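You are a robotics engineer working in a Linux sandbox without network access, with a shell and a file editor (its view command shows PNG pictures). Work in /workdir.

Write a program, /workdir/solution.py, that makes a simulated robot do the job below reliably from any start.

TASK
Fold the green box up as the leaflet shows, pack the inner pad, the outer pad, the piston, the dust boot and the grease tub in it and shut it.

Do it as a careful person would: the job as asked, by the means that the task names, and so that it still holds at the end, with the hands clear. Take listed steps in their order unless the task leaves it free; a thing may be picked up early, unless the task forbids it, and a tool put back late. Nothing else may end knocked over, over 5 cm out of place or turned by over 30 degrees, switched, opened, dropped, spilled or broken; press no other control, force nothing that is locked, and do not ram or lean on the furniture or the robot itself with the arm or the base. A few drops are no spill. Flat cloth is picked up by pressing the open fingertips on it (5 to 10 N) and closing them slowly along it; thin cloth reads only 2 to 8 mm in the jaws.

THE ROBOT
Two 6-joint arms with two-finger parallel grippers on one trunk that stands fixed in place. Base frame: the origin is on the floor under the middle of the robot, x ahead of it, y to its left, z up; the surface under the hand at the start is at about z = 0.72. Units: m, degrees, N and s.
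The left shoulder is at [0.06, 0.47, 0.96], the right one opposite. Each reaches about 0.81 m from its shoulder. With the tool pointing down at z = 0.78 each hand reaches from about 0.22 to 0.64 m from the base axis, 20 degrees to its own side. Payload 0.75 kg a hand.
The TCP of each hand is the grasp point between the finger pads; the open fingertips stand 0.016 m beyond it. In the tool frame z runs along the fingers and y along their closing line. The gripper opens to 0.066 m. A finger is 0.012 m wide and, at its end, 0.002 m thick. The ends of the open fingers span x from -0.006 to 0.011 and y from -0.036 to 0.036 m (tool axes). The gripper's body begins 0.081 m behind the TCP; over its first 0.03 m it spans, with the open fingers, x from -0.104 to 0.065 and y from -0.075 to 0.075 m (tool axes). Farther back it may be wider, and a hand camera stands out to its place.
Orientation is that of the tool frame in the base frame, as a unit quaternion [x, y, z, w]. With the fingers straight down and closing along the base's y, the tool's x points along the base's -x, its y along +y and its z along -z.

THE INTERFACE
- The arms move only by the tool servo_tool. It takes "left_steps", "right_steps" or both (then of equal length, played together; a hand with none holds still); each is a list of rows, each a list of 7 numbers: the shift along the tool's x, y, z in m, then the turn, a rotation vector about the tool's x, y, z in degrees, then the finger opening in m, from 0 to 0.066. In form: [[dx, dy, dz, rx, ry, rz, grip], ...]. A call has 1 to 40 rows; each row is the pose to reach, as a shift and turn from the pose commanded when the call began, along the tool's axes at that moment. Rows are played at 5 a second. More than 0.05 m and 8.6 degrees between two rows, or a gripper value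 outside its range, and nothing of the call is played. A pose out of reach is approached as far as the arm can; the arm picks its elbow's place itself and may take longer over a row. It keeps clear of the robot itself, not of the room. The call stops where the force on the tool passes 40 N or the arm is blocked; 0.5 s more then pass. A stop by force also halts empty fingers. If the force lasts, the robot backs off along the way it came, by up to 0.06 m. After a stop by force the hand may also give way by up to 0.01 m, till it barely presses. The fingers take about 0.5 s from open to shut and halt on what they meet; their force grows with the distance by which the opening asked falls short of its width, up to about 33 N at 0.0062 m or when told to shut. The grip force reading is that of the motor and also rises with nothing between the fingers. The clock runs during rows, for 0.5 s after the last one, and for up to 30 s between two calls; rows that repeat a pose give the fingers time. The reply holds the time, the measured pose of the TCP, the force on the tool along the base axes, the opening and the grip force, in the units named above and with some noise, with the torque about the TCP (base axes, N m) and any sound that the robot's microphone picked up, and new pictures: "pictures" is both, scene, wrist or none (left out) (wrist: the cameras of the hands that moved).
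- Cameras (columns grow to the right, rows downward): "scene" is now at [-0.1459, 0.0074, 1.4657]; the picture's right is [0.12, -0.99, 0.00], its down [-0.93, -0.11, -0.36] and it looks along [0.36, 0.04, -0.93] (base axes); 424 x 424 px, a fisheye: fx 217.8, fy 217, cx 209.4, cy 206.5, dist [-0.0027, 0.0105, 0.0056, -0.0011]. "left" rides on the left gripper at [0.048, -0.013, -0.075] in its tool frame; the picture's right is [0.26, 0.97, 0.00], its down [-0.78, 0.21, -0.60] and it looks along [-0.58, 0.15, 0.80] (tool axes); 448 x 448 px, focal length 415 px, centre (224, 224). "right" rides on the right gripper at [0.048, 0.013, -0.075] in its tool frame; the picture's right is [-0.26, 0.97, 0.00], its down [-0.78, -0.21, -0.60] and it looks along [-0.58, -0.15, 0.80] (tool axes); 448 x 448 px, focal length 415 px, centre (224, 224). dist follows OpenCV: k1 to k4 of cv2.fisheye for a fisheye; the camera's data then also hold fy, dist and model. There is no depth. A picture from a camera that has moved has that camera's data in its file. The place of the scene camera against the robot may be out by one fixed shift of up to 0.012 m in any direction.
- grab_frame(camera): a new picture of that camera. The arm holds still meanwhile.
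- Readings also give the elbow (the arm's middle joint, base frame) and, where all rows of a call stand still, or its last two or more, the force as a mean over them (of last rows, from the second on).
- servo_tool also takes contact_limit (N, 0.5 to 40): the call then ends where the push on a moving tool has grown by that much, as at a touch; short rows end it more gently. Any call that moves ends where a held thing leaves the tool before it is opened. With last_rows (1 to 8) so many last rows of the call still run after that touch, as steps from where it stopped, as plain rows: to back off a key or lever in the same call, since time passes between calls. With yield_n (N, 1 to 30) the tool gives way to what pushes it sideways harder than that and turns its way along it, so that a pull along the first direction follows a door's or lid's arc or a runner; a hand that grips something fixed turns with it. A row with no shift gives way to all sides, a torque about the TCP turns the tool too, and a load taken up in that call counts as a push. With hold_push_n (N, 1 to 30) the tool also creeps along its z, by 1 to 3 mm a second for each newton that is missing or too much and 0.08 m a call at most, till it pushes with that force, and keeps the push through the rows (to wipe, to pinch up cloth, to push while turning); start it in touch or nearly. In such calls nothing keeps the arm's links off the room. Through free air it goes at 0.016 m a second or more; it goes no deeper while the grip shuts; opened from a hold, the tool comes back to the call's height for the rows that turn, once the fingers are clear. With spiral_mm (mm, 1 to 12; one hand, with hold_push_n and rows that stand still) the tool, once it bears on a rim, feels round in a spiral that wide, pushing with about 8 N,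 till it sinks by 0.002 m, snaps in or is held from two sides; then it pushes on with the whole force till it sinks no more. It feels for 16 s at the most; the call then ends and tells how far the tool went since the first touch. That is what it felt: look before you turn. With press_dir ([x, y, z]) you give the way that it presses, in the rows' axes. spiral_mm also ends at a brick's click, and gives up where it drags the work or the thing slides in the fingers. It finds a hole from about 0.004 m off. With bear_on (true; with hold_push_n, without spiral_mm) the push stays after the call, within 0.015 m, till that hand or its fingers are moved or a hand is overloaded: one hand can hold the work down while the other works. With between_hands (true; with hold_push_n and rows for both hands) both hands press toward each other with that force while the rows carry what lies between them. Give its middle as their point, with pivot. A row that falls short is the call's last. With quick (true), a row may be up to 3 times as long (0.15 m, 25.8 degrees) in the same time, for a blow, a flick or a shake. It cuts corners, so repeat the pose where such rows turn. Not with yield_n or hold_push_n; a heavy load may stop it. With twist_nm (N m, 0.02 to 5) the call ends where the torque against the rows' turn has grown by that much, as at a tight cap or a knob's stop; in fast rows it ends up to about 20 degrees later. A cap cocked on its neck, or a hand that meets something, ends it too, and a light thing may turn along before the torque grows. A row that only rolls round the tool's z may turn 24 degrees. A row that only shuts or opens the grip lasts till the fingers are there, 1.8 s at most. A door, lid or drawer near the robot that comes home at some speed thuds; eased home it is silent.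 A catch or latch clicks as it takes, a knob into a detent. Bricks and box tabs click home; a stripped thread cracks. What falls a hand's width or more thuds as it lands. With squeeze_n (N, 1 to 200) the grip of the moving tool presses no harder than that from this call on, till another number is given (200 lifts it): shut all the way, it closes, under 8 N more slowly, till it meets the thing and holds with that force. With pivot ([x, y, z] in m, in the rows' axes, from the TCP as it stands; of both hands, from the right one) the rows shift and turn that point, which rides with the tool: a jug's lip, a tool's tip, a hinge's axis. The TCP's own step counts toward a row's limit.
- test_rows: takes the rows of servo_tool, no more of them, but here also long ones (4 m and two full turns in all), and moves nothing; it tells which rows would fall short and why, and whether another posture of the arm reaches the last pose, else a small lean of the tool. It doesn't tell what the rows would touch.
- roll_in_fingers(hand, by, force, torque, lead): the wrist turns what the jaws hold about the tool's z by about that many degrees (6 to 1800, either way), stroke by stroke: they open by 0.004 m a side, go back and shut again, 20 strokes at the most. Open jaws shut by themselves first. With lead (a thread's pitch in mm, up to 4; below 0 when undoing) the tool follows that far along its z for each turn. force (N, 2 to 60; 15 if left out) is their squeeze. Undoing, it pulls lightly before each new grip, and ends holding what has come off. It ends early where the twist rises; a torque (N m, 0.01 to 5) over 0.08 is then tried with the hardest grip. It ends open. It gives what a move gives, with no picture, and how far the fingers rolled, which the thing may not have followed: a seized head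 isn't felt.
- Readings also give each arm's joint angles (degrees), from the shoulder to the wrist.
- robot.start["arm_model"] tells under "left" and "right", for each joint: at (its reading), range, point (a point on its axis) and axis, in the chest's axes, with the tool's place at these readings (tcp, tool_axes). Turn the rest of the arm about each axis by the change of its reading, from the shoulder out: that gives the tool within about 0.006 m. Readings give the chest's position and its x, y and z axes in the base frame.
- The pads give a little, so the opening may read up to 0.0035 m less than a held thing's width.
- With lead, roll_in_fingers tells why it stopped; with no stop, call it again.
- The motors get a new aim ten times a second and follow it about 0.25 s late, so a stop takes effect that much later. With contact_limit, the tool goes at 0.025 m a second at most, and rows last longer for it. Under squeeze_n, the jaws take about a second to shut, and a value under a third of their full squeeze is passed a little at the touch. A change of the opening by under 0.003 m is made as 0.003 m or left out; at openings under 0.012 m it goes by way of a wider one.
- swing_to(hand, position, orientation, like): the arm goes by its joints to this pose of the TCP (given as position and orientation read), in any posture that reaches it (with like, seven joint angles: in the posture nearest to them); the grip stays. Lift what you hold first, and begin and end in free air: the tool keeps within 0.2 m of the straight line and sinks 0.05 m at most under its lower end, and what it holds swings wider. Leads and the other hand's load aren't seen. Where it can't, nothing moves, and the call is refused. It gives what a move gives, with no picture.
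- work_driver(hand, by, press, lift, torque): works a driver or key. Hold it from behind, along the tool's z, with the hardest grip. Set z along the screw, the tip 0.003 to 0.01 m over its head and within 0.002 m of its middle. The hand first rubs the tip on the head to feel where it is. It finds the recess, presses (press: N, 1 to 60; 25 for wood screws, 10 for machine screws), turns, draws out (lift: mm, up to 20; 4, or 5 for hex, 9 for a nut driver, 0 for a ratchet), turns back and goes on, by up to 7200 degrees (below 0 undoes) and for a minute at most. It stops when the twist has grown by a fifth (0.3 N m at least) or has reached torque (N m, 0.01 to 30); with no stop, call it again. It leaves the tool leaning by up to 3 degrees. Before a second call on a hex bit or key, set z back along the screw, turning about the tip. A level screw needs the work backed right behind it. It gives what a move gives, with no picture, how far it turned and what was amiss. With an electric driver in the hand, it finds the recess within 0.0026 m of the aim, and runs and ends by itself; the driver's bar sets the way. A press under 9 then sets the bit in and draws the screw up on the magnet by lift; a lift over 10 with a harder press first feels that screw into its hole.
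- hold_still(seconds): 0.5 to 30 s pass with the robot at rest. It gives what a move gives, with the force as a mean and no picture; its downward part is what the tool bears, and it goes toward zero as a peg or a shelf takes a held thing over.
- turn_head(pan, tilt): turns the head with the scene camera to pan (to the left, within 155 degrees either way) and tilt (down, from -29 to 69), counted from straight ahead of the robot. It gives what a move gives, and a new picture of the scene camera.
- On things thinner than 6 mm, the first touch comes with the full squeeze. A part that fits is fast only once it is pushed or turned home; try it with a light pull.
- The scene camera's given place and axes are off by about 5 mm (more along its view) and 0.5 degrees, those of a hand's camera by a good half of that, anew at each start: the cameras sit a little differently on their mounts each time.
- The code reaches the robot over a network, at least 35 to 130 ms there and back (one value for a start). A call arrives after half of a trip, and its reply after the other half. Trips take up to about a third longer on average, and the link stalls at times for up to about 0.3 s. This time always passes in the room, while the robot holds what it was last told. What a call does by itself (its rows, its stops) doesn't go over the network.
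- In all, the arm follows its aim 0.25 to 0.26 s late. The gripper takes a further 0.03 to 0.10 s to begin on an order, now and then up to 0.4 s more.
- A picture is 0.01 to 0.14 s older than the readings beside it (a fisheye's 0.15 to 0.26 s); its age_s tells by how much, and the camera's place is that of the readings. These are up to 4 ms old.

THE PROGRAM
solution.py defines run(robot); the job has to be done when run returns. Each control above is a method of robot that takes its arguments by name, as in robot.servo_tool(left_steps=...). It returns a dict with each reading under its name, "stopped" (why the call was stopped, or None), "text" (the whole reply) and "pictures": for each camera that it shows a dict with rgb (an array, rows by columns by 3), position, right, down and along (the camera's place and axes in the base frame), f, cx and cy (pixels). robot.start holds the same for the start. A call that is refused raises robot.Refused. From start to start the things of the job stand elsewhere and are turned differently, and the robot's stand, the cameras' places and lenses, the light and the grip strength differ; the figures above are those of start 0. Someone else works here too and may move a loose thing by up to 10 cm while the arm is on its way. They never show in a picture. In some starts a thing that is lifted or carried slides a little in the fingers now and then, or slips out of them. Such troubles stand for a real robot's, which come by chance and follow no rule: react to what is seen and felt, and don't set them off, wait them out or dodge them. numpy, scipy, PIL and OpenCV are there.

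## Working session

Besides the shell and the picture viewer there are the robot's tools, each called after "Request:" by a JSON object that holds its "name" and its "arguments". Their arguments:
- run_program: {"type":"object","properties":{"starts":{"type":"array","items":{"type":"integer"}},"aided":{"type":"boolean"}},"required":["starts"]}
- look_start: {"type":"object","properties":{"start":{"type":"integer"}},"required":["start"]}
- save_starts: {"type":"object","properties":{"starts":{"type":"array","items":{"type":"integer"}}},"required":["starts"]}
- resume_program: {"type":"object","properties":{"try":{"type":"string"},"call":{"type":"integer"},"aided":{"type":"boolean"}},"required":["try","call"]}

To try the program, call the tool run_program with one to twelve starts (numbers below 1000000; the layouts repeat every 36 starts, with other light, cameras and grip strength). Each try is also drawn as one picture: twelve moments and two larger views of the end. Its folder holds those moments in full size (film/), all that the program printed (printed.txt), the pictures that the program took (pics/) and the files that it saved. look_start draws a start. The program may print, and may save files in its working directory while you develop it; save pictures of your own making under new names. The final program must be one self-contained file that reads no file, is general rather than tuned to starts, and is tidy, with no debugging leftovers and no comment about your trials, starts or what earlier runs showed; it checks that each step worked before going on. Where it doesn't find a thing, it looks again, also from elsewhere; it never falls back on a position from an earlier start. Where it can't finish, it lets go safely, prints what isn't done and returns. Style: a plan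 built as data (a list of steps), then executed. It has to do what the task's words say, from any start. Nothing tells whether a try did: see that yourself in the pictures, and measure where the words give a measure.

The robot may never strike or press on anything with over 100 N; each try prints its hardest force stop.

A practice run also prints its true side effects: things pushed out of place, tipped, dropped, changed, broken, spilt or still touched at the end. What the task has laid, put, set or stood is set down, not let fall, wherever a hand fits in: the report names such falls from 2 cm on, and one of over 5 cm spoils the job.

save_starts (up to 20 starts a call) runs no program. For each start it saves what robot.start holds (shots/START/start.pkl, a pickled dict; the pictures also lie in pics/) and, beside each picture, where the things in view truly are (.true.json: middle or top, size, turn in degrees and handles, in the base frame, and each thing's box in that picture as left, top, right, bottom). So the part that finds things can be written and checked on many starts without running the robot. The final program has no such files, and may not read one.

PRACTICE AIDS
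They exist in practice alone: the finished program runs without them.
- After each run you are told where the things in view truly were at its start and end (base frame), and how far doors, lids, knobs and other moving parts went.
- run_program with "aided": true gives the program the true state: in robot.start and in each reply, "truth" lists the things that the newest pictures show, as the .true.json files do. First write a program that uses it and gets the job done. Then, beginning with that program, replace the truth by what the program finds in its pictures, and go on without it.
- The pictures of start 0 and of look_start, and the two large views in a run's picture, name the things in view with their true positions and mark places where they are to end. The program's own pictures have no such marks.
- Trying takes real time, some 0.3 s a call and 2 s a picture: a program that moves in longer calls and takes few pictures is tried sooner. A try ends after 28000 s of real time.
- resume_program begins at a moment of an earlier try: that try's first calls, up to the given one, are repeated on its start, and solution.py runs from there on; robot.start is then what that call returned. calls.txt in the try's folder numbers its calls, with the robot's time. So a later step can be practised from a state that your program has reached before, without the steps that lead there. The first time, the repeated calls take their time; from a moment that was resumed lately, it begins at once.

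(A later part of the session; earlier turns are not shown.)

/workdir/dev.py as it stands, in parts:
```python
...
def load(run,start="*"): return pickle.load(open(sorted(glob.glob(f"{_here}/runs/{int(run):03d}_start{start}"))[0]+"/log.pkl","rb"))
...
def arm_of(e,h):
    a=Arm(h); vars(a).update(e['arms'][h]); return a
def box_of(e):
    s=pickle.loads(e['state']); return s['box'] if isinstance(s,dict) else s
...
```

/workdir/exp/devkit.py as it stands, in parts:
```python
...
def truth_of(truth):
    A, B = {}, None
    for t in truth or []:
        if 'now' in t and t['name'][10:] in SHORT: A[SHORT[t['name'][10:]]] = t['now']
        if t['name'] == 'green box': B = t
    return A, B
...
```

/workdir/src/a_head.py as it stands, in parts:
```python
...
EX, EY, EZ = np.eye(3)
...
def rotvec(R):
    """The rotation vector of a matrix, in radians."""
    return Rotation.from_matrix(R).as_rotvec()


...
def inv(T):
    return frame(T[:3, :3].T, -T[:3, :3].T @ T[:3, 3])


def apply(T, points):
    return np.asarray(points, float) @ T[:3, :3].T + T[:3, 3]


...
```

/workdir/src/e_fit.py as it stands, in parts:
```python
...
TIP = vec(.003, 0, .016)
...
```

```bash
cd /workdir; f(){ cat runs/066_start$1/printed.txt | sed 's/ (the readings are from.*//; s/stopped: stopped/STOP/' | cut -c1-165 | grep -v '^slide\|^box \|^pair\|^head\|^floor'; }; f 0 | sed -n '/== 14/,$p' | head -32; echo ------7; f 7 | sed -n '/== 15/,$p' | head -22; echo -----17; f 17 | sed -n '/== 15/,$p' | head -26
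```

```text
== 14 stand the right side upright | call 502 t 1029
sideR right [ 0.    0.53 -0.85] cost 3.82 slack 9 gap 17 q [  46.   56.   51.   25.   51. -146.]
510  fit 147 0.92 moved -2 1 0.1 err -7 3 0.1 sideR 92(92) 122/133 
== 15 fold the front wall up and roll the inner wall over | call 516 t 1063
inner wall right [ 0.    0.07 -1.  ] cost 0.03 slack 22 gap 54 q [55. 32. 93. -1. 50. 54.]
525 work       tip 1 -119 38.9 miss 0.9 3.3 3.3 F -9 -26 11 w 66.0 g 0 | fearR 86.6 inner 38.2 sideR 91.8 top 27.3 | 337 58 721 y0 t0
528  fit 134 0.85 moved 3 -2 0.0 err -5 1 -0.1 top 16(9) 57/62 inner 5(14)
front wall right [ 0.    0.59 -0.81] cost 0.04 slack 15 gap 16 q [ 41.  22. 120.  61.  28. -13.]
534  fit 116 0.74 moved 1 1 -0.0 err -5 2 -0.2 front 33(32) 62/76 top 16(11) 38/50 inner 7(16)
inner wall right [ 0.    0.57 -0.82] cost 1.63 slack 9 gap 11 q [ 40.  18. 126.  64.  27. -18.]
STOP in row 39 (right hand): the held thing left the tool; the commanded pose is now the measured one []
STOP in row 1 (right hand): the held thing left the tool; the commanded pose is now the measured one []
538 roll       tip -18 -64 9.0 miss 1.7 1.7 -0.5 F 8 11 4 w 33.5 g 3 | fearL 90.4 fearR 90.3 front 90.5 inner 56.9 sideL 90.1 top 97.1 | 338 58 721 y0 t0
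542 pinch      tip -17 -72 10.2 miss 2.6 0.1 5.7 F 6 9 0 w 8.6 g 33 | fearL 89.9 inner 111.7 top 68.3 | 339 60 721 y0 t0
545  fit 21 0.88 moved 1 2 0.0 err -5 8 0.1 top -0(53) 0/3 inner 107(66)
548  fit 60 0.85 moved 1 1 0.5 err -5 -1 0.3 top 0(-99) 0/3 inner 107(66) front 90(52)
551  fit 100 0.52 moved 3 9 0.3 err -6 -23 -0.0 top 75(-99) 47/68 inner 106(66) front 88(52)
554  fit 72 0.87 moved 7 1 0.6 err -4 3 0.7 top 14(53) 3/4 sideR 93(90) inner 107(66) front 89(52)
fold the front wall up and roll the inner wall over: the box does not look as it should
562  fit 93 0.46 moved 3 8 1.7 err -6 -22 0.5  inner 107(66) front 95(52)
565  fit 153 0.62 moved 3 8 1.8 err -6 -22 0.6  top 72(53) inner 107(66) front 92(52)
fold the front wall up and roll the inner wall over: the box has been moved
574  fit 137 0.67 moved 6 2 0.6 err -7 2 0.1  top 75(53) inner 109(66) front 91(52)
586  fit 172 0.63 moved -0 0 0.4 err -6 2 0.5  top 75(53) inner 109(66) front 90(52)
inner wall right [ 0.   -0.05 -1.  ] cost 0.04 slack 17 gap 31 q [61. 46. 63. -5. 72. 63.]
STOP in row 1 (right hand): the force on the tool passed its limit at 53 N
STOP in row 3 (right hand): the force on the tool passed its limit at 42 N
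593 seat       tip 4 -71 46.0 miss 0.0 0.0 0.0 F -3 -4 5 w 29.4 g 1 | fearL 97.9 fearR 95.6 front 47.4 inner 52.1 sideR 90.9 top 69.7 | 332 60 721 y0 t0
STOP in row 4 (right hand): the force on the tool passed its limit at 40 N
594 seat       tip 5 -69 46.3 miss 0.0 0.0 0.0 F -3 -4 2 w 26.0 g 5 | fearL 96.0 fearR 93.6 inner 52.8 top 69.0 | 333 63 721 y0 t0
STOP in row 4 (right hand): the force on the tool passed its limit at 44 N
595 seat       tip 6 -69 46.1 miss 0.0 0.0 0.0 F -3 -5 3 w 26.0 g 5 | bearL 87.4 fearL 89.8 fearR 87.8 front 46.3 inner 52.1 top 69.8 | 334 65 721 y1 t0
------7
== 15 fold the front wall up and roll the inner wall over | call 497 t 1006
inner wall right [ 0.    0.07 -1.  ] cost 0.03 slack 23 gap 54 q [52. 32. 93.  7. 55. 52.]
505 work       tip -0 -122 36.1 miss -0.3 0.2 0.5 F -10 -26 10 w 65.9 g 0 | fearR 87.3 inner 35.9 sideL 91.9 sideR 91.9 top 25.6 | 326 59 721 y0 t0
508  fit 133 0.83 moved 0 -2 0.5 err 5 -2 0.5 top 15(8) 52/59 inner 4(13)
front wall right [ 0.    0.59 -0.81] cost 0.24 slack 19 gap 18 q [ 40.  19. 123.  72.  32. -18.]
515  fit 108 0.68 moved 1 0 -0.5 err 6 -1 -0.0 front 32(33) 69/83 top 15(10) 48/58 sideR 94(92) inner 9(15)
inner wall right [ 0.01  0.57 -0.82] cost 1.02 slack 10 gap 12 q [ 37.  18. 127.  72.  32. -20.]
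STOP in row 40 (right hand): the held thing left the tool; the commanded pose is now the measured one []
518 roll       tip -19 -66 11.7 miss 0.9 0.4 2.2 F -4 -16 10 w 32.6 g 6 | fearL 90.5 fearR 90.4 front 90.5 inner 55.0 sideL 91.4 sideR 91.4 top 98.4 | 326 58 721 y-1
522 pinch      tip -18 -73 12.9 miss 1.9 -1.1 8.4 F 3 4 6 w 9.0 g 23 | fearL 90.0 inner 110.3 top 69.8 | 327 59 721 y0 t0
525  fit 29 0.63 moved -0 4 0.9 err 5 2 0.7 top 3(54) 1/2 sideR 94(91) sideL 94(91) inner 108(65) front 89(52)
528  fit 27 0.60 moved -3 -5 -2.4 err 10 -38 -3.9 top 20(54) 0/6 sideR 96(91) inner 107(65) front 90(52)
531  fit 54 0.84 moved -1 -0 -0.4 err 8 -1 0.9 top 1(54) 1/7 inner 107(65) front 89(52)
534  fit 33 0.72 moved -3 -3 -2.0 err 5 -4 -0.7 top -0(54) 1/1 inner 107(65) front 89(52)
fold the front wall up and roll the inner wall over: the box does not look as it should
541  fit 148 0.72 moved -2 -1 -1.0 err 7 1 0.5  inner 107(65)
553  fit 158 0.52 moved 1 -2 -0.3 err 6 -3 0.2  top 73(54) inner 109(65) front 83(52)
556  fit 139 0.68 moved 0 -1 -0.2 err 6 -2 0.3  inner 107(65) front 90(52)
inner wall right [-0.   -0.05 -1.  ] cost 0.04 slack 19 gap 29 q [59. 45. 64.  2. 76. 61.]
STOP in row 1 (right hand): the force on the tool passed its limit at 56 N
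STOP in row 3 (right hand): the force on the tool passed its limit at 52 N
563 seat       tip 4 -71 44.7 miss 0.0 0.0 0.0 F -3 -7 4 w 31.0 g 1 | fearL 94.9 fearR 94.5 front 46.9 inner 50.9 top 70.9 | 321 63 721 y0 t0
-----17
== 15 fold the front wall up and roll the inner wall over | call 459 t 877
inner wall right [ 0.    0.07 -1.  ] cost 0.04 slack 22 gap 53 q [54. 32. 94.  2. 51. 55.]
468 work       tip 0 -121 37.9 miss 0.2 1.8 2.4 F -9 -26 12 w 66.1 g 0 | fearR 90.5 inner 19.0 sideR 89.1 top 42.1 | 331 58 721 y-1 t0
471  fit 135 0.88 moved 1 -1 0.1 err -4 2 0.2 top 16(16) 56/56 
front wall right [ 0.01  0.59 -0.81] cost 0.48 slack 14 gap 11 q [ 42.  19. 125.  68.  26. -16.]
479  fit 113 0.77 moved 2 1 -0.0 err -2 3 0.1 front 34(33) 67/75 top 15(18) 44/49 
inner wall right [ 0.01  0.57 -0.82] cost 1.71 slack 9 gap 11 q [ 39.  18. 127.  68.  27. -18.]
STOP in row 40 (right hand): the held thing left the tool; the commanded pose is now the measured one []
STOP in row 1 (right hand): the held thing left the tool; the commanded pose is now the measured one []
483 roll       tip -18 -65 12.4 miss 2.1 0.6 2.9 F -7 -19 10 w 33.8 g 3 | fearL 90.4 front 90.5 inner 54.5 sideL 90.8 top 97.8 | 332 58 721 y-1 t0
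487 pinch      tip -16 -74 13.3 miss 3.6 -1.5 8.7 F 2 1 7 w 9.1 g 17 | fearR 90.0 inner 109.3 top 70.8 | 333 58 721 y-1 t0
490  fit 56 0.53 moved 3 -7 0.5 err -2 -4 0.4 top 33(70) 1/26 sideR 95(90) sideL 86(91) bearL 85(89)
493  fit 134 0.95 moved -0 0 0.2 err -4 4 0.3 top 69(70) 46/50 
inner wall right [-0.   -0.05 -1.  ] cost 0.02 slack 17 gap 30 q [60. 46. 63. -2. 73. 63.]
499 seat       tip -0 -74 19.3 miss -0.3 -1.0 -0.7 F 0 1 6 w 10.3 g 11 | fearL 89.6 front 90.0 inner 108.7 sideR 89.7 top 69.4 | 333 57 721 y-1 t0
500 seat       tip -0 -74 19.3 miss -0.2 -1.0 -0.7 F -0 -2 6 w 10.3 g 10 |  | 333 57 721 y-1 t0
501 seat       tip -0 -74 18.1 miss -0.1 -1.0 -1.9 F -2 -2 10 w 10.3 g 10 | sideR 89.1 | 333 57 721 y-1 t0
502 seat       tip -0 -75 15.7 miss -0.2 -1.5 -4.3 F -4 -9 13 w 9.9 g 10 |  | 333 57 721 y-1 t0
503 seat       tip -0 -75 15.7 miss -0.1 -1.8 -4.3 F -2 -4 2 w 8.7 g 15 | sideR 88.5 top 71.7 | 333 57 721 y-1 t0
504 seat       tip -0 -75 15.6 miss -0.1 -1.8 -4.4 F -3 -5 11 w 8.7 g 16 | inner 107.8 top 72.4 | 333 57 721 y-1 t0
505 seat       tip -0 -75 14.8 miss -0.2 -1.7 -5.2 F 4 7 20 w 8.7 g 15 | inner 101.0 top 79.5 | 333 57 721 y-1 t0 heard=click, click
508  fit 69 0.62 moved 0 -1 0.1 err -4 4 0.5  
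== 16 fold the left lid wing up | call 512 t 994
fold the left lid wing up: the box has been moved
520  fit 154 0.78 moved 6 4 -0.4 err -5 2 0.2  
532  fit 145 0.87 moved -8 24 -0.5 err -4 4 0.1  
```

```bash
cd /workdir; for s in 7 17 29; do echo "--- $s"; sed -n '/== 7/,/== 15/p' runs/066_start$s/printed.txt | sed 's/ (the readings are from.*//; s/stopped: stopped/STOP/' | grep '^==\|STOP\|) [0-9]*/\|^fold\|^stand' | sed 's/^[0-9]*  fit .*err [-0-9.]* [-0-9.]* [-0-9.]* //; s/ [0-9]*\/[0-9]* */ /; s/^== \([0-9]*\).*/\n#\1/; s/STOP.*at \([0-9]*\) N/STOP\1/' | tr '\n' ' '; echo; done; grep -h '^put\|^look\|slipped' runs/066_start{7,17,29}/printed.txt | tr '\n' ';'
```

```text
--- 7
 #7 sideR 11(10)  sideR 92(93)   #8 sideL 1(0)  sideL 1(1)  sideL 1(0)  sideL 1(1)  fold the left side up: it stands at 1 degrees fold the left side up: the box has been moved fold the left side up: the box has been moved sideL 13(12)  sideL 93(93)   #9 bearL -29(-28)  bearL 89(89)   #10 fold the left front ear in: the box has been moved fearL -35(-34)  fearL 91(90)   #11 stand the left side upright: the box has been moved sideL 92(92)   #12 fold the right back ear in: the box has been moved fold the right back ear in: the box has been moved bearR -35(-36)  bearR 87(86)   #13 fearR -29(-29)  fearR 89(87)   #14 sideR 92(92)   #15 
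--- 17
 #7 sideR 10(11)  sideR 88(88)   #8 sideL 13(13)  sideL 91(91)  sideL 91(91)   #9 bearL -24(-23)  bearL 91(90)   #10 STOP50 fearL -27(-27)  fearL 20(4) sideL 80(86) fearL 4(4)  fold the left front ear in: it stands at 4 degrees fearL 90(90)   #11 sideL 92(92)   #12 STOP40 bearR 24(23)  bearR -18(23)  bearR 28(23) sideR 78(84) bearR 24(23)  fold the right back ear in: it stands at 24 degrees bearR 90(90)   #13 fearR -19(-20)  fearR 93(90)   #14 sideR 89(89)   #15 
--- 29
 #7 sideR 13(13)  sideR 92(92)   #8 sideL 1(2)  sideL 12(12)  sideL 91(92)   #9 STOP50 bearL -26(-26)  bearL 2(88) sideL 74(86) bearL 88(88)   #10 fold the left front ear in: the box has been moved fold the left front ear in: the box has been moved fold the left front ear in: the box has been moved fold the left front ear in: the box has been moved 
look inner pad 0.98 [-2.6 -2. ];put inner pad 0.92 (array([ 1.4, -1.4]), 0);look outer pad 0.77 [0. 1.];clear the outer pad out of the way: the outer pad slipped from the fingers;look outer pad 0.0 False;look outer pad 0.83 [0.  0.6];put outer pad 0.87 (array([ 1.4, -2.6]), -1);look dust boot 0.82 [-1. -4.];put dust boot 0.91 (array([-2.6,  1.4]), 90);look grease tub 0.92 [1.  2.6];put grease tub 0.98 (array([-2. ,  3.6]), 0);look inner pad 0.91 [ 0. -1.];put inner pad 0.96 (array([0.6, 1.4]), 1);look outer pad 0.95 [ 1.4 -0.6];put outer pad 0.98 (array([-2.,  1.]), 0);look piston 0.87 [-0.4 -1. ];put piston 0.94 (array([-3.4,  0.4]), 30);look grease tub 0.97 [1.4 1.4];put grease tub 0.76 (array([-3. , -0.4]), 60);look inner pad 0.98 [-0.6 -0.6];put inner pad 0.92 (array([-0.4,  0.4]), 0);look piston 1.0 [ 0.6 -2. ];put piston 0.99 (array([ 0.4, -0.4]), 30);look dust boot 0.84 [3.  1.6];put dust boot 0.87 (array([-0.4, -2. ]), -30);look grease tub 0.98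 [ 0.4 -0.6];put grease tub 0.95 (array([0.6, 0. ]), 30);
```

```bash
cd /workdir; grep -h 'roll\|wait\|turn\|SET' runs/057*/printed.txt | tail -9 | cut -c1-170; echo; cut -c1-170 runs/059*/printed.txt | head -9; cat > /tmp/l1.py <<'E'
import sys; sys.path.insert(0,'/workdir')
from dev import *
def tp(run,s,h,lo,hi):
    for e in load(run,s):
        if 'reply' in e and lo<=e['n']<=hi:
            a=arm_of(e,h); B=box_of(e); T=inv(B)@a.pose; G=inv(B)@a.aim; A=truth_of(e['reply'].get('truth'))[0]
            print(e['n'],*[(apply(T,TIP+EY*k*a.width/2)*1000).round(1) for k in (-1,1)],'rot',np.degrees(G[:3,:3]@rotvec(G[:3,:3].T@T[:3,:3])).round(1),'F',(B[:3,:3].T@a.force).round(),'g',e['reply'][h+'_grasp_force'],'w',round(a.width*1000,1),round(a.grip*1000,1),{k:A[k] for k in sys.argv[6:] if k in A})
tp(int(sys.argv[1]),sys.argv[2],sys.argv[3],int(sys.argv[4]),int(sys.argv[5]))
E
python3 /tmp/l1.py 66 0 left 197 202 sideL;  python3 /tmp/l1.py 66 0 left 144 148 sideR; python3 /tmp/l1.py 66 0 right 388 390 sideL; python3 /tmp/l1.py 66 0 right 538 543 top inner front; sed -n '195,202p;533,537p' runs/066_start0/calls.txt | cut -c1-100
```

```text
306 roll       tip -19 -62 23.9 miss 1.2 2.4 5.6 F -11 -21 11 w 34.2 g 6 | inner 42 top 99 | 397 11 721 y-2 t0
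307 roll       tip -18 -63 15.8 miss 2.3 3.3 6.3 F 3 1 12 w 34.6 g 6 | inner 50 | 397 11 721 y-2 t0
308 roll       tip -17 -66 13.9 miss 2.9 8.1 8.1 F 8 12 -0 w 26.2 g 17 | fearR 91 inner 66 top 93 | 397 11 721 y-2 t0
309 wait       tip -17 -68 14.3 miss 3.1 6.0 8.5 F 2 2 -0 w 22.1 g 17 | fearR 93 inner 83 top 80 | 397 11 721 y-2 t0
310 wait       tip -17 -70 15.0 miss 3.2 4.1 9.3 F 2 3 2 w 17.9 g 18 | inner 98 top 72 | 397 11 722 y-2 t0
311 wait       tip -16 -71 14.9 miss 3.8 2.9 9.1 F 2 1 2 w 15.7 g 14 | fearR 92 inner 104 top 69 | 398 11 721 y-2 t0
312 turn       tip -16 -72 13.5 miss 4.3 -0.3 9.0 F 7 6 6 w 9.0 g 21 | fearR 90 inner 109 top 71 | 398 11 721 y-2 t0
313 wait       tip -16 -72 13.6 miss 4.3 -0.3 9.1 F 5 3 4 w 9.0 g 21 |  | 398 12 721 y-2 t0
315 SET        | top 70 | 398 11 721 y-2 t0

front right [-0.   -0.05 -1.  ] cost 0.00 slack 19 gap 31 q [52. 45. 66. -2. 71. 56.]
318 light      tip 0 -73 17.0 miss 0.4 0.6 -3.0 F -0 1 6 w 9.9 g 10 | bearR 90.1 front 89.9 inner 109.1 sideL 91.4 sideR 91.4 top 69.4 | 398 11 721 y-2 t0
319 wait       tip 1 -73 16.9 miss 0.6 0.3 -3.1 F -1 -0 5 w 9.0 g 8 | front 90.4 inner 108.2 top 71.9 | 398 11 721 y-2 t0
320 down       tip 1 -73 15.9 miss 0.5 0.2 -4.1 F 5 8 10 w 9.3 g 8 | front 89.7 inner 100.7 top 79.7 | 398 11 721 y-2 t0
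321 down       tip 0 -73 14.3 miss 0.3 0.3 -5.7 F 5 9 12 w 9.3 g 8 | inner 100.2 top 80.2 | 398 11 721 y-2 t0 heard=click, click
322 firm       tip 0 -73 14.4 miss 0.2 -0.0 -5.6 F -4 -4 1 w 9.0 g 14 |  | 398 11 721 y-2 t0
323 down       tip 0 -73 14.3 miss 0.1 0.0 -5.7 F -7 -7 8 w 9.0 g 14 |  | 398 11 721 y-2 t0
324 down       tip -0 -73 13.6 miss -0.1 0.0 -6.4 F 9 13 18 w 9.0 g 14 |  | 398 11 721 y-2 t0
326 SET        | inner 99.2 | 398 11 721 y-2 t0
197 [-152.4   50.4    8.9] [-86.5  50.7  12.6] rot [-0.1 -0.   0.3] F [ 2. -2.  4.] g 0.0 w 66.0 66.0 {'sideL': 0.1}
198 [-152.8   50.8    7.9] [-86.9  50.8  11.6] rot [ 0.  -0.   0.1] F [ 2. -3.  3.] g 0.0 w 66.0 66.0 {'sideL': 0.1}
199 [-155.1   50.5    9. ] [-89.2  49.8  12.7] rot [ 0.2  0.  -0.6] F [  6. -11.  -9.] g 0.1 w 66.0 66.0 {'sideL': 0.1}
200 [-155.    51.3    9.3] [-89.   51.1  12.6] rot [ 0.2  0.3 -0.1] F [  6. -12.  -8.] g 0.1 w 66.0 66.0 {'sideL': 0.1}
201 [-135.2   51.7   23.3] [-93.8  51.1   1.6] rot [ 0.3 -0.6 -0.9] F [-15.   7.  12.] g 0.1 w 46.8 47.5 {'sideL': 0.2}
202 [-152.3   47.9   34.5] [-86.6  48.2  37.9] rot [-0.3  0.2  0.2] F [  9. -15.  -8.] g 0.1 w 65.8 66.0 {'sideL': 0.2}
144 [-36.  330.5 313.7] [-36.6 396.5 313.7] rot [-0.  -0.3 -0.1] F [ 5. -1. -4.] g 0.0 w 66.0 66.0 {'sideR': 0.0}
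145 [89.3 49.5 69.4] [155.2  49.5  65.6] rot [-0.1  0.1 -0. ] F [-17.  13.   2.] g 0.0 w 66.0 66.0 {'sideR': 0.0}
146 [87.  49.9 13.2] [152.9  49.7   9.5] rot [-0.1  0.1 -0.2] F [ 4. -2.  4.] g 0.0 w 66.0 66.0 {'sideR': 0.0}
147 [92.7 56.5  3. ] [136.   57.5  25.7] rot [-0.1  0.5  1.3] F [12. -1. -0.] g 5.1 w 48.9 47.5 {'sideR': 33.9}
148 [86.7 50.7 37.7] [152.4  50.7  34.1] rot [ 0.4 -0.1 -0. ] F [-17.  12.   2.] g 0.2 w 65.8 66.0 {'sideR': 13.3}
388 [ -84.2 -561.3  311.4] [ -85.4 -495.3  311.6] rot [ 0.2 -0.4  0.2] F [6. 2. 1.] g 0.0 w 66.0 66.0 {'sideL': 80.0}
389 [-132.2  -40.8   87. ] [-132.2  -40.8   87. ] rot [ 0.2  0.3 -0. ] F [ -6. -18.   2.] g 22.5 w 0.0 0.0 {'sideL': 80.0}
390 [-131.8  -37.9   83.9] [-131.8  -37.9   83.9] rot [ 0.4 -0.   0.1] F [ 1.  2. -6.] g 22.6 w 0.0 0.0 {'sideL': 75.7}
538 [-18.3 -80.8  12.3] [-18.2 -47.9   5.7] rot [ 0.7 -0.  -0.2] F [ 8. 11.  4.] g 3.2 w 33.5 32.9 {'top': 97.1, 'inner': 56.9, 'front': 90.5}
539 [-17.4 -78.9  12.1] [-17.4 -67.5   9.7] rot [ 0.6  0.1 -0.1] F [11. 15.  0.] g 32.6 w 11.7 0.0 {'top': 69.4, 'inner': 110.7, 'front': 90.5}
540 [-17.3 -78.6  13. ] [-17.3 -67.4  10.8] rot [ 0.7  0.  -0.1] F [6. 6. 1.] g 32.8 w 11.4 0.0 {'top': 68.8, 'inner': 111.2, 'front': 90.5}
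541 [-17.3 -76.1  10.4] [-17.3 -67.5   9.7] rot [ 0.3 -0.3 -0. ] F [ 9. 13.  2.] g 33.0 w 8.6 0.0 {'top': 68.3, 'inner': 111.7, 'front': 90.4}
542 [-17.4 -76.1  10.5] [-17.4 -67.6   9.8] rot [ 0.4 -0.2 -0.1] F [6. 9. 0.] g 32.9 w 8.6 0.0 {'top': 68.3, 'inner': 111.7, 'front': 90.4}
543 [-22.3 -89.  103.9] [-22.2 -54.5 101. ] rot [ 0.2  0.2 -0.2] F [-2. -4. -8.] g 0.1 w 34.6 35.0 {'top': 53.4, 'inner': 66.2, 'front': 52.3}
195 360.4 s servo_tool
196 363.9 s servo_tool
197 365.1 s servo_tool
198 366.0 s servo_tool
199 366.9 s servo_tool
200 367.7 s servo_tool
201 371.6 s servo_tool
202 373.8 s servo_tool
533 1100.4 s servo_tool
534 1100.5 s grab_frame
535 1104.5 s servo_tool
536 1114.5 s servo_tool
537 1115.5 s servo_tool
```

```bash
cd /workdir && ls -la src exp && wc -l src/*.py
```

```text
exp:
total 192
drwxr-xr-x  2 agent agent 4096 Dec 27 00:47 .
drwxr-xr-x 11 agent agent 4096 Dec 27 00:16 ..
-rw-r--r--  1 agent agent 1505 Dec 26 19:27 c1.py
-rw-r--r--  1 agent agent  855 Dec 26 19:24 c2.py
-rw-r--r--  1 agent agent 1986 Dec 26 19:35 c3.py
-rw-r--r--  1 agent agent 1171 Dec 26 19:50 c4.py
-rw-r--r--  1 agent agent 1350 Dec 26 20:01 c5.py
-rw-r--r--  1 agent agent  343 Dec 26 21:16 c6.py
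-rw-r--r--  1 agent agent  212 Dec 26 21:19 c7.py
-rw-r--r--  1 agent agent  553 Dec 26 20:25 c8.py
-rw-r--r--  1 agent agent  622 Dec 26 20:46 c9.py
-rw-r--r--  1 agent agent 1659 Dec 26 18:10 calib.py
-rw-r--r--  1 agent agent  375 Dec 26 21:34 d1.py
-rw-r--r--  1 agent agent  509 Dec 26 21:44 d2.py
-rw-r--r--  1 agent agent 1200 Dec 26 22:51 d3.py
-rw-r--r--  1 agent agent 4604 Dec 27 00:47 devkit.py
-rw-r--r--  1 agent agent  538 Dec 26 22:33 e1.py
-rw-r--r--  1 agent agent  774 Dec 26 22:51 e2.py
-rw-r--r--  1 agent agent 1266 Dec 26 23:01 e3.py
-rw-r--r--  1 agent agent  298 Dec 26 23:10 e4.py
-rw-r--r--  1 agent agent 1595 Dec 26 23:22 e5.py
-rw-r--r--  1 agent agent  212 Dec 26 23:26 e6.py
-rw-r--r--  1 agent agent  214 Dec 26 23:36 e7.py
-rw-r--r--  1 agent agent 1212 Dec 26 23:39 e8.py
-rw-r--r--  1 agent agent 3913 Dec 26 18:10 e_move0.old
-rw-r--r--  1 agent agent  604 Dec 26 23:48 f1.py
-rw-r--r--  1 agent agent 1650 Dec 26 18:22 fric.py
-rw-r--r--  1 agent agent  510 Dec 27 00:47 full.py
-rw-r--r--  1 agent agent  394 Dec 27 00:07 g1.py
-rw-r--r--  1 agent agent 5205 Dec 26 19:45 m_crease_onehand.old
-rw-r--r--  1 agent agent 5756 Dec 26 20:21 m_crease_pinch.old
-rw-r--r--  1 agent agent 2120 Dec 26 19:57 n_ears_grip.old
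-rw-r--r--  1 agent agent 3138 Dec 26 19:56 n_ears_sweep.old
-rw-r--r--  1 agent agent  216 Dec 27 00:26 s2.py
-rw-r--r--  1 agent agent 1503 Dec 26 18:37 side1.py
-rw-r--r--  1 agent agent  957 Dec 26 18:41 side2.py
-rw-r--r--  1 agent agent 1316 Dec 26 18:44 side3.py
-rw-r--r--  1 agent agent 1335 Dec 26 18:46 side4.py
-rw-r--r--  1 agent agent 1615 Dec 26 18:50 side5.py
-rw-r--r--  1 agent agent 1543 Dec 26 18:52 side6.py
-rw-r--r--  1 agent agent 2515 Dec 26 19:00 side7.py
-rw-r--r--  1 agent agent 1579 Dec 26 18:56 side8.py
-rw-r--r--  1 agent agent 1371 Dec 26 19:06 side9.py
-rw-r--r--  1 agent agent 1774 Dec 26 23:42 steps.py
-rw-r--r--  1 agent agent 2027 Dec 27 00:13 survey.py

src:
total 164
drwxr-xr-x  2 agent agent  4096 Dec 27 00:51 .
drwxr-xr-x 11 agent agent  4096 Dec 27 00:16 ..
-rw-r--r--  1 agent agent  1383 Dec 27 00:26 a_head.py
-rw-r--r--  1 agent agent  2483 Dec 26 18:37 b_kin.py
-rw-r--r--  1 agent agent  2502 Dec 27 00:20 c_model.py
-rw-r--r--  1 agent agent  8262 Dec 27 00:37 d_see.py
-rw-r--r--  1 agent agent  8564 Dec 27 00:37 e_fit.py
-rw-r--r--  1 agent agent  7200 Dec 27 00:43 e_parts.py
-rw-r--r--  1 agent agent  4826 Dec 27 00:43 f_map.py
-rw-r--r--  1 agent agent 14641 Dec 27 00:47 f_rig.py
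-rw-r--r--  1 agent agent  8565 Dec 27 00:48 g_room.py
-rw-r--r--  1 agent agent  5020 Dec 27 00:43 h_survey.py
-rw-r--r--  1 agent agent  5132 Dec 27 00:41 i_check.py
-rw-r--r--  1 agent agent  6773 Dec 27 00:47 k_shift.py
-rw-r--r--  1 agent agent  7894 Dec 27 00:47 m_crease.py
-rw-r--r--  1 agent agent  5622 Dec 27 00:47 n_ears.py
-rw-r--r--  1 agent agent  8136 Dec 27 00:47 o_front.py
-rw-r--r--  1 agent agent  6382 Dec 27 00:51 p_lid.py
-rw-r--r--  1 agent agent  9843 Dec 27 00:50 q_parts.py
-rw-r--r--  1 agent agent   624 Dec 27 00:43 r_stage.py
-rw-r--r--  1 agent agent  2585 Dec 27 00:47 s_plan.py
    63 src/a_head.py
    51 src/b_kin.py
    47 src/c_model.py
   159 src/d_see.py
   151 src/e_fit.py
   110 src/e_parts.py
    85 src/f_map.py
   292 src/f_rig.py
   166 src/g_room.py
    99 src/h_survey.py
    92 src/i_check.py
   129 src/k_shift.py
   147 src/m_crease.py
   104 src/n_ears.py
   157 src/o_front.py
   104 src/p_lid.py
   185 src/q_parts.py
    12 src/r_stage.py
    51 src/s_plan.py
  2204 total
```

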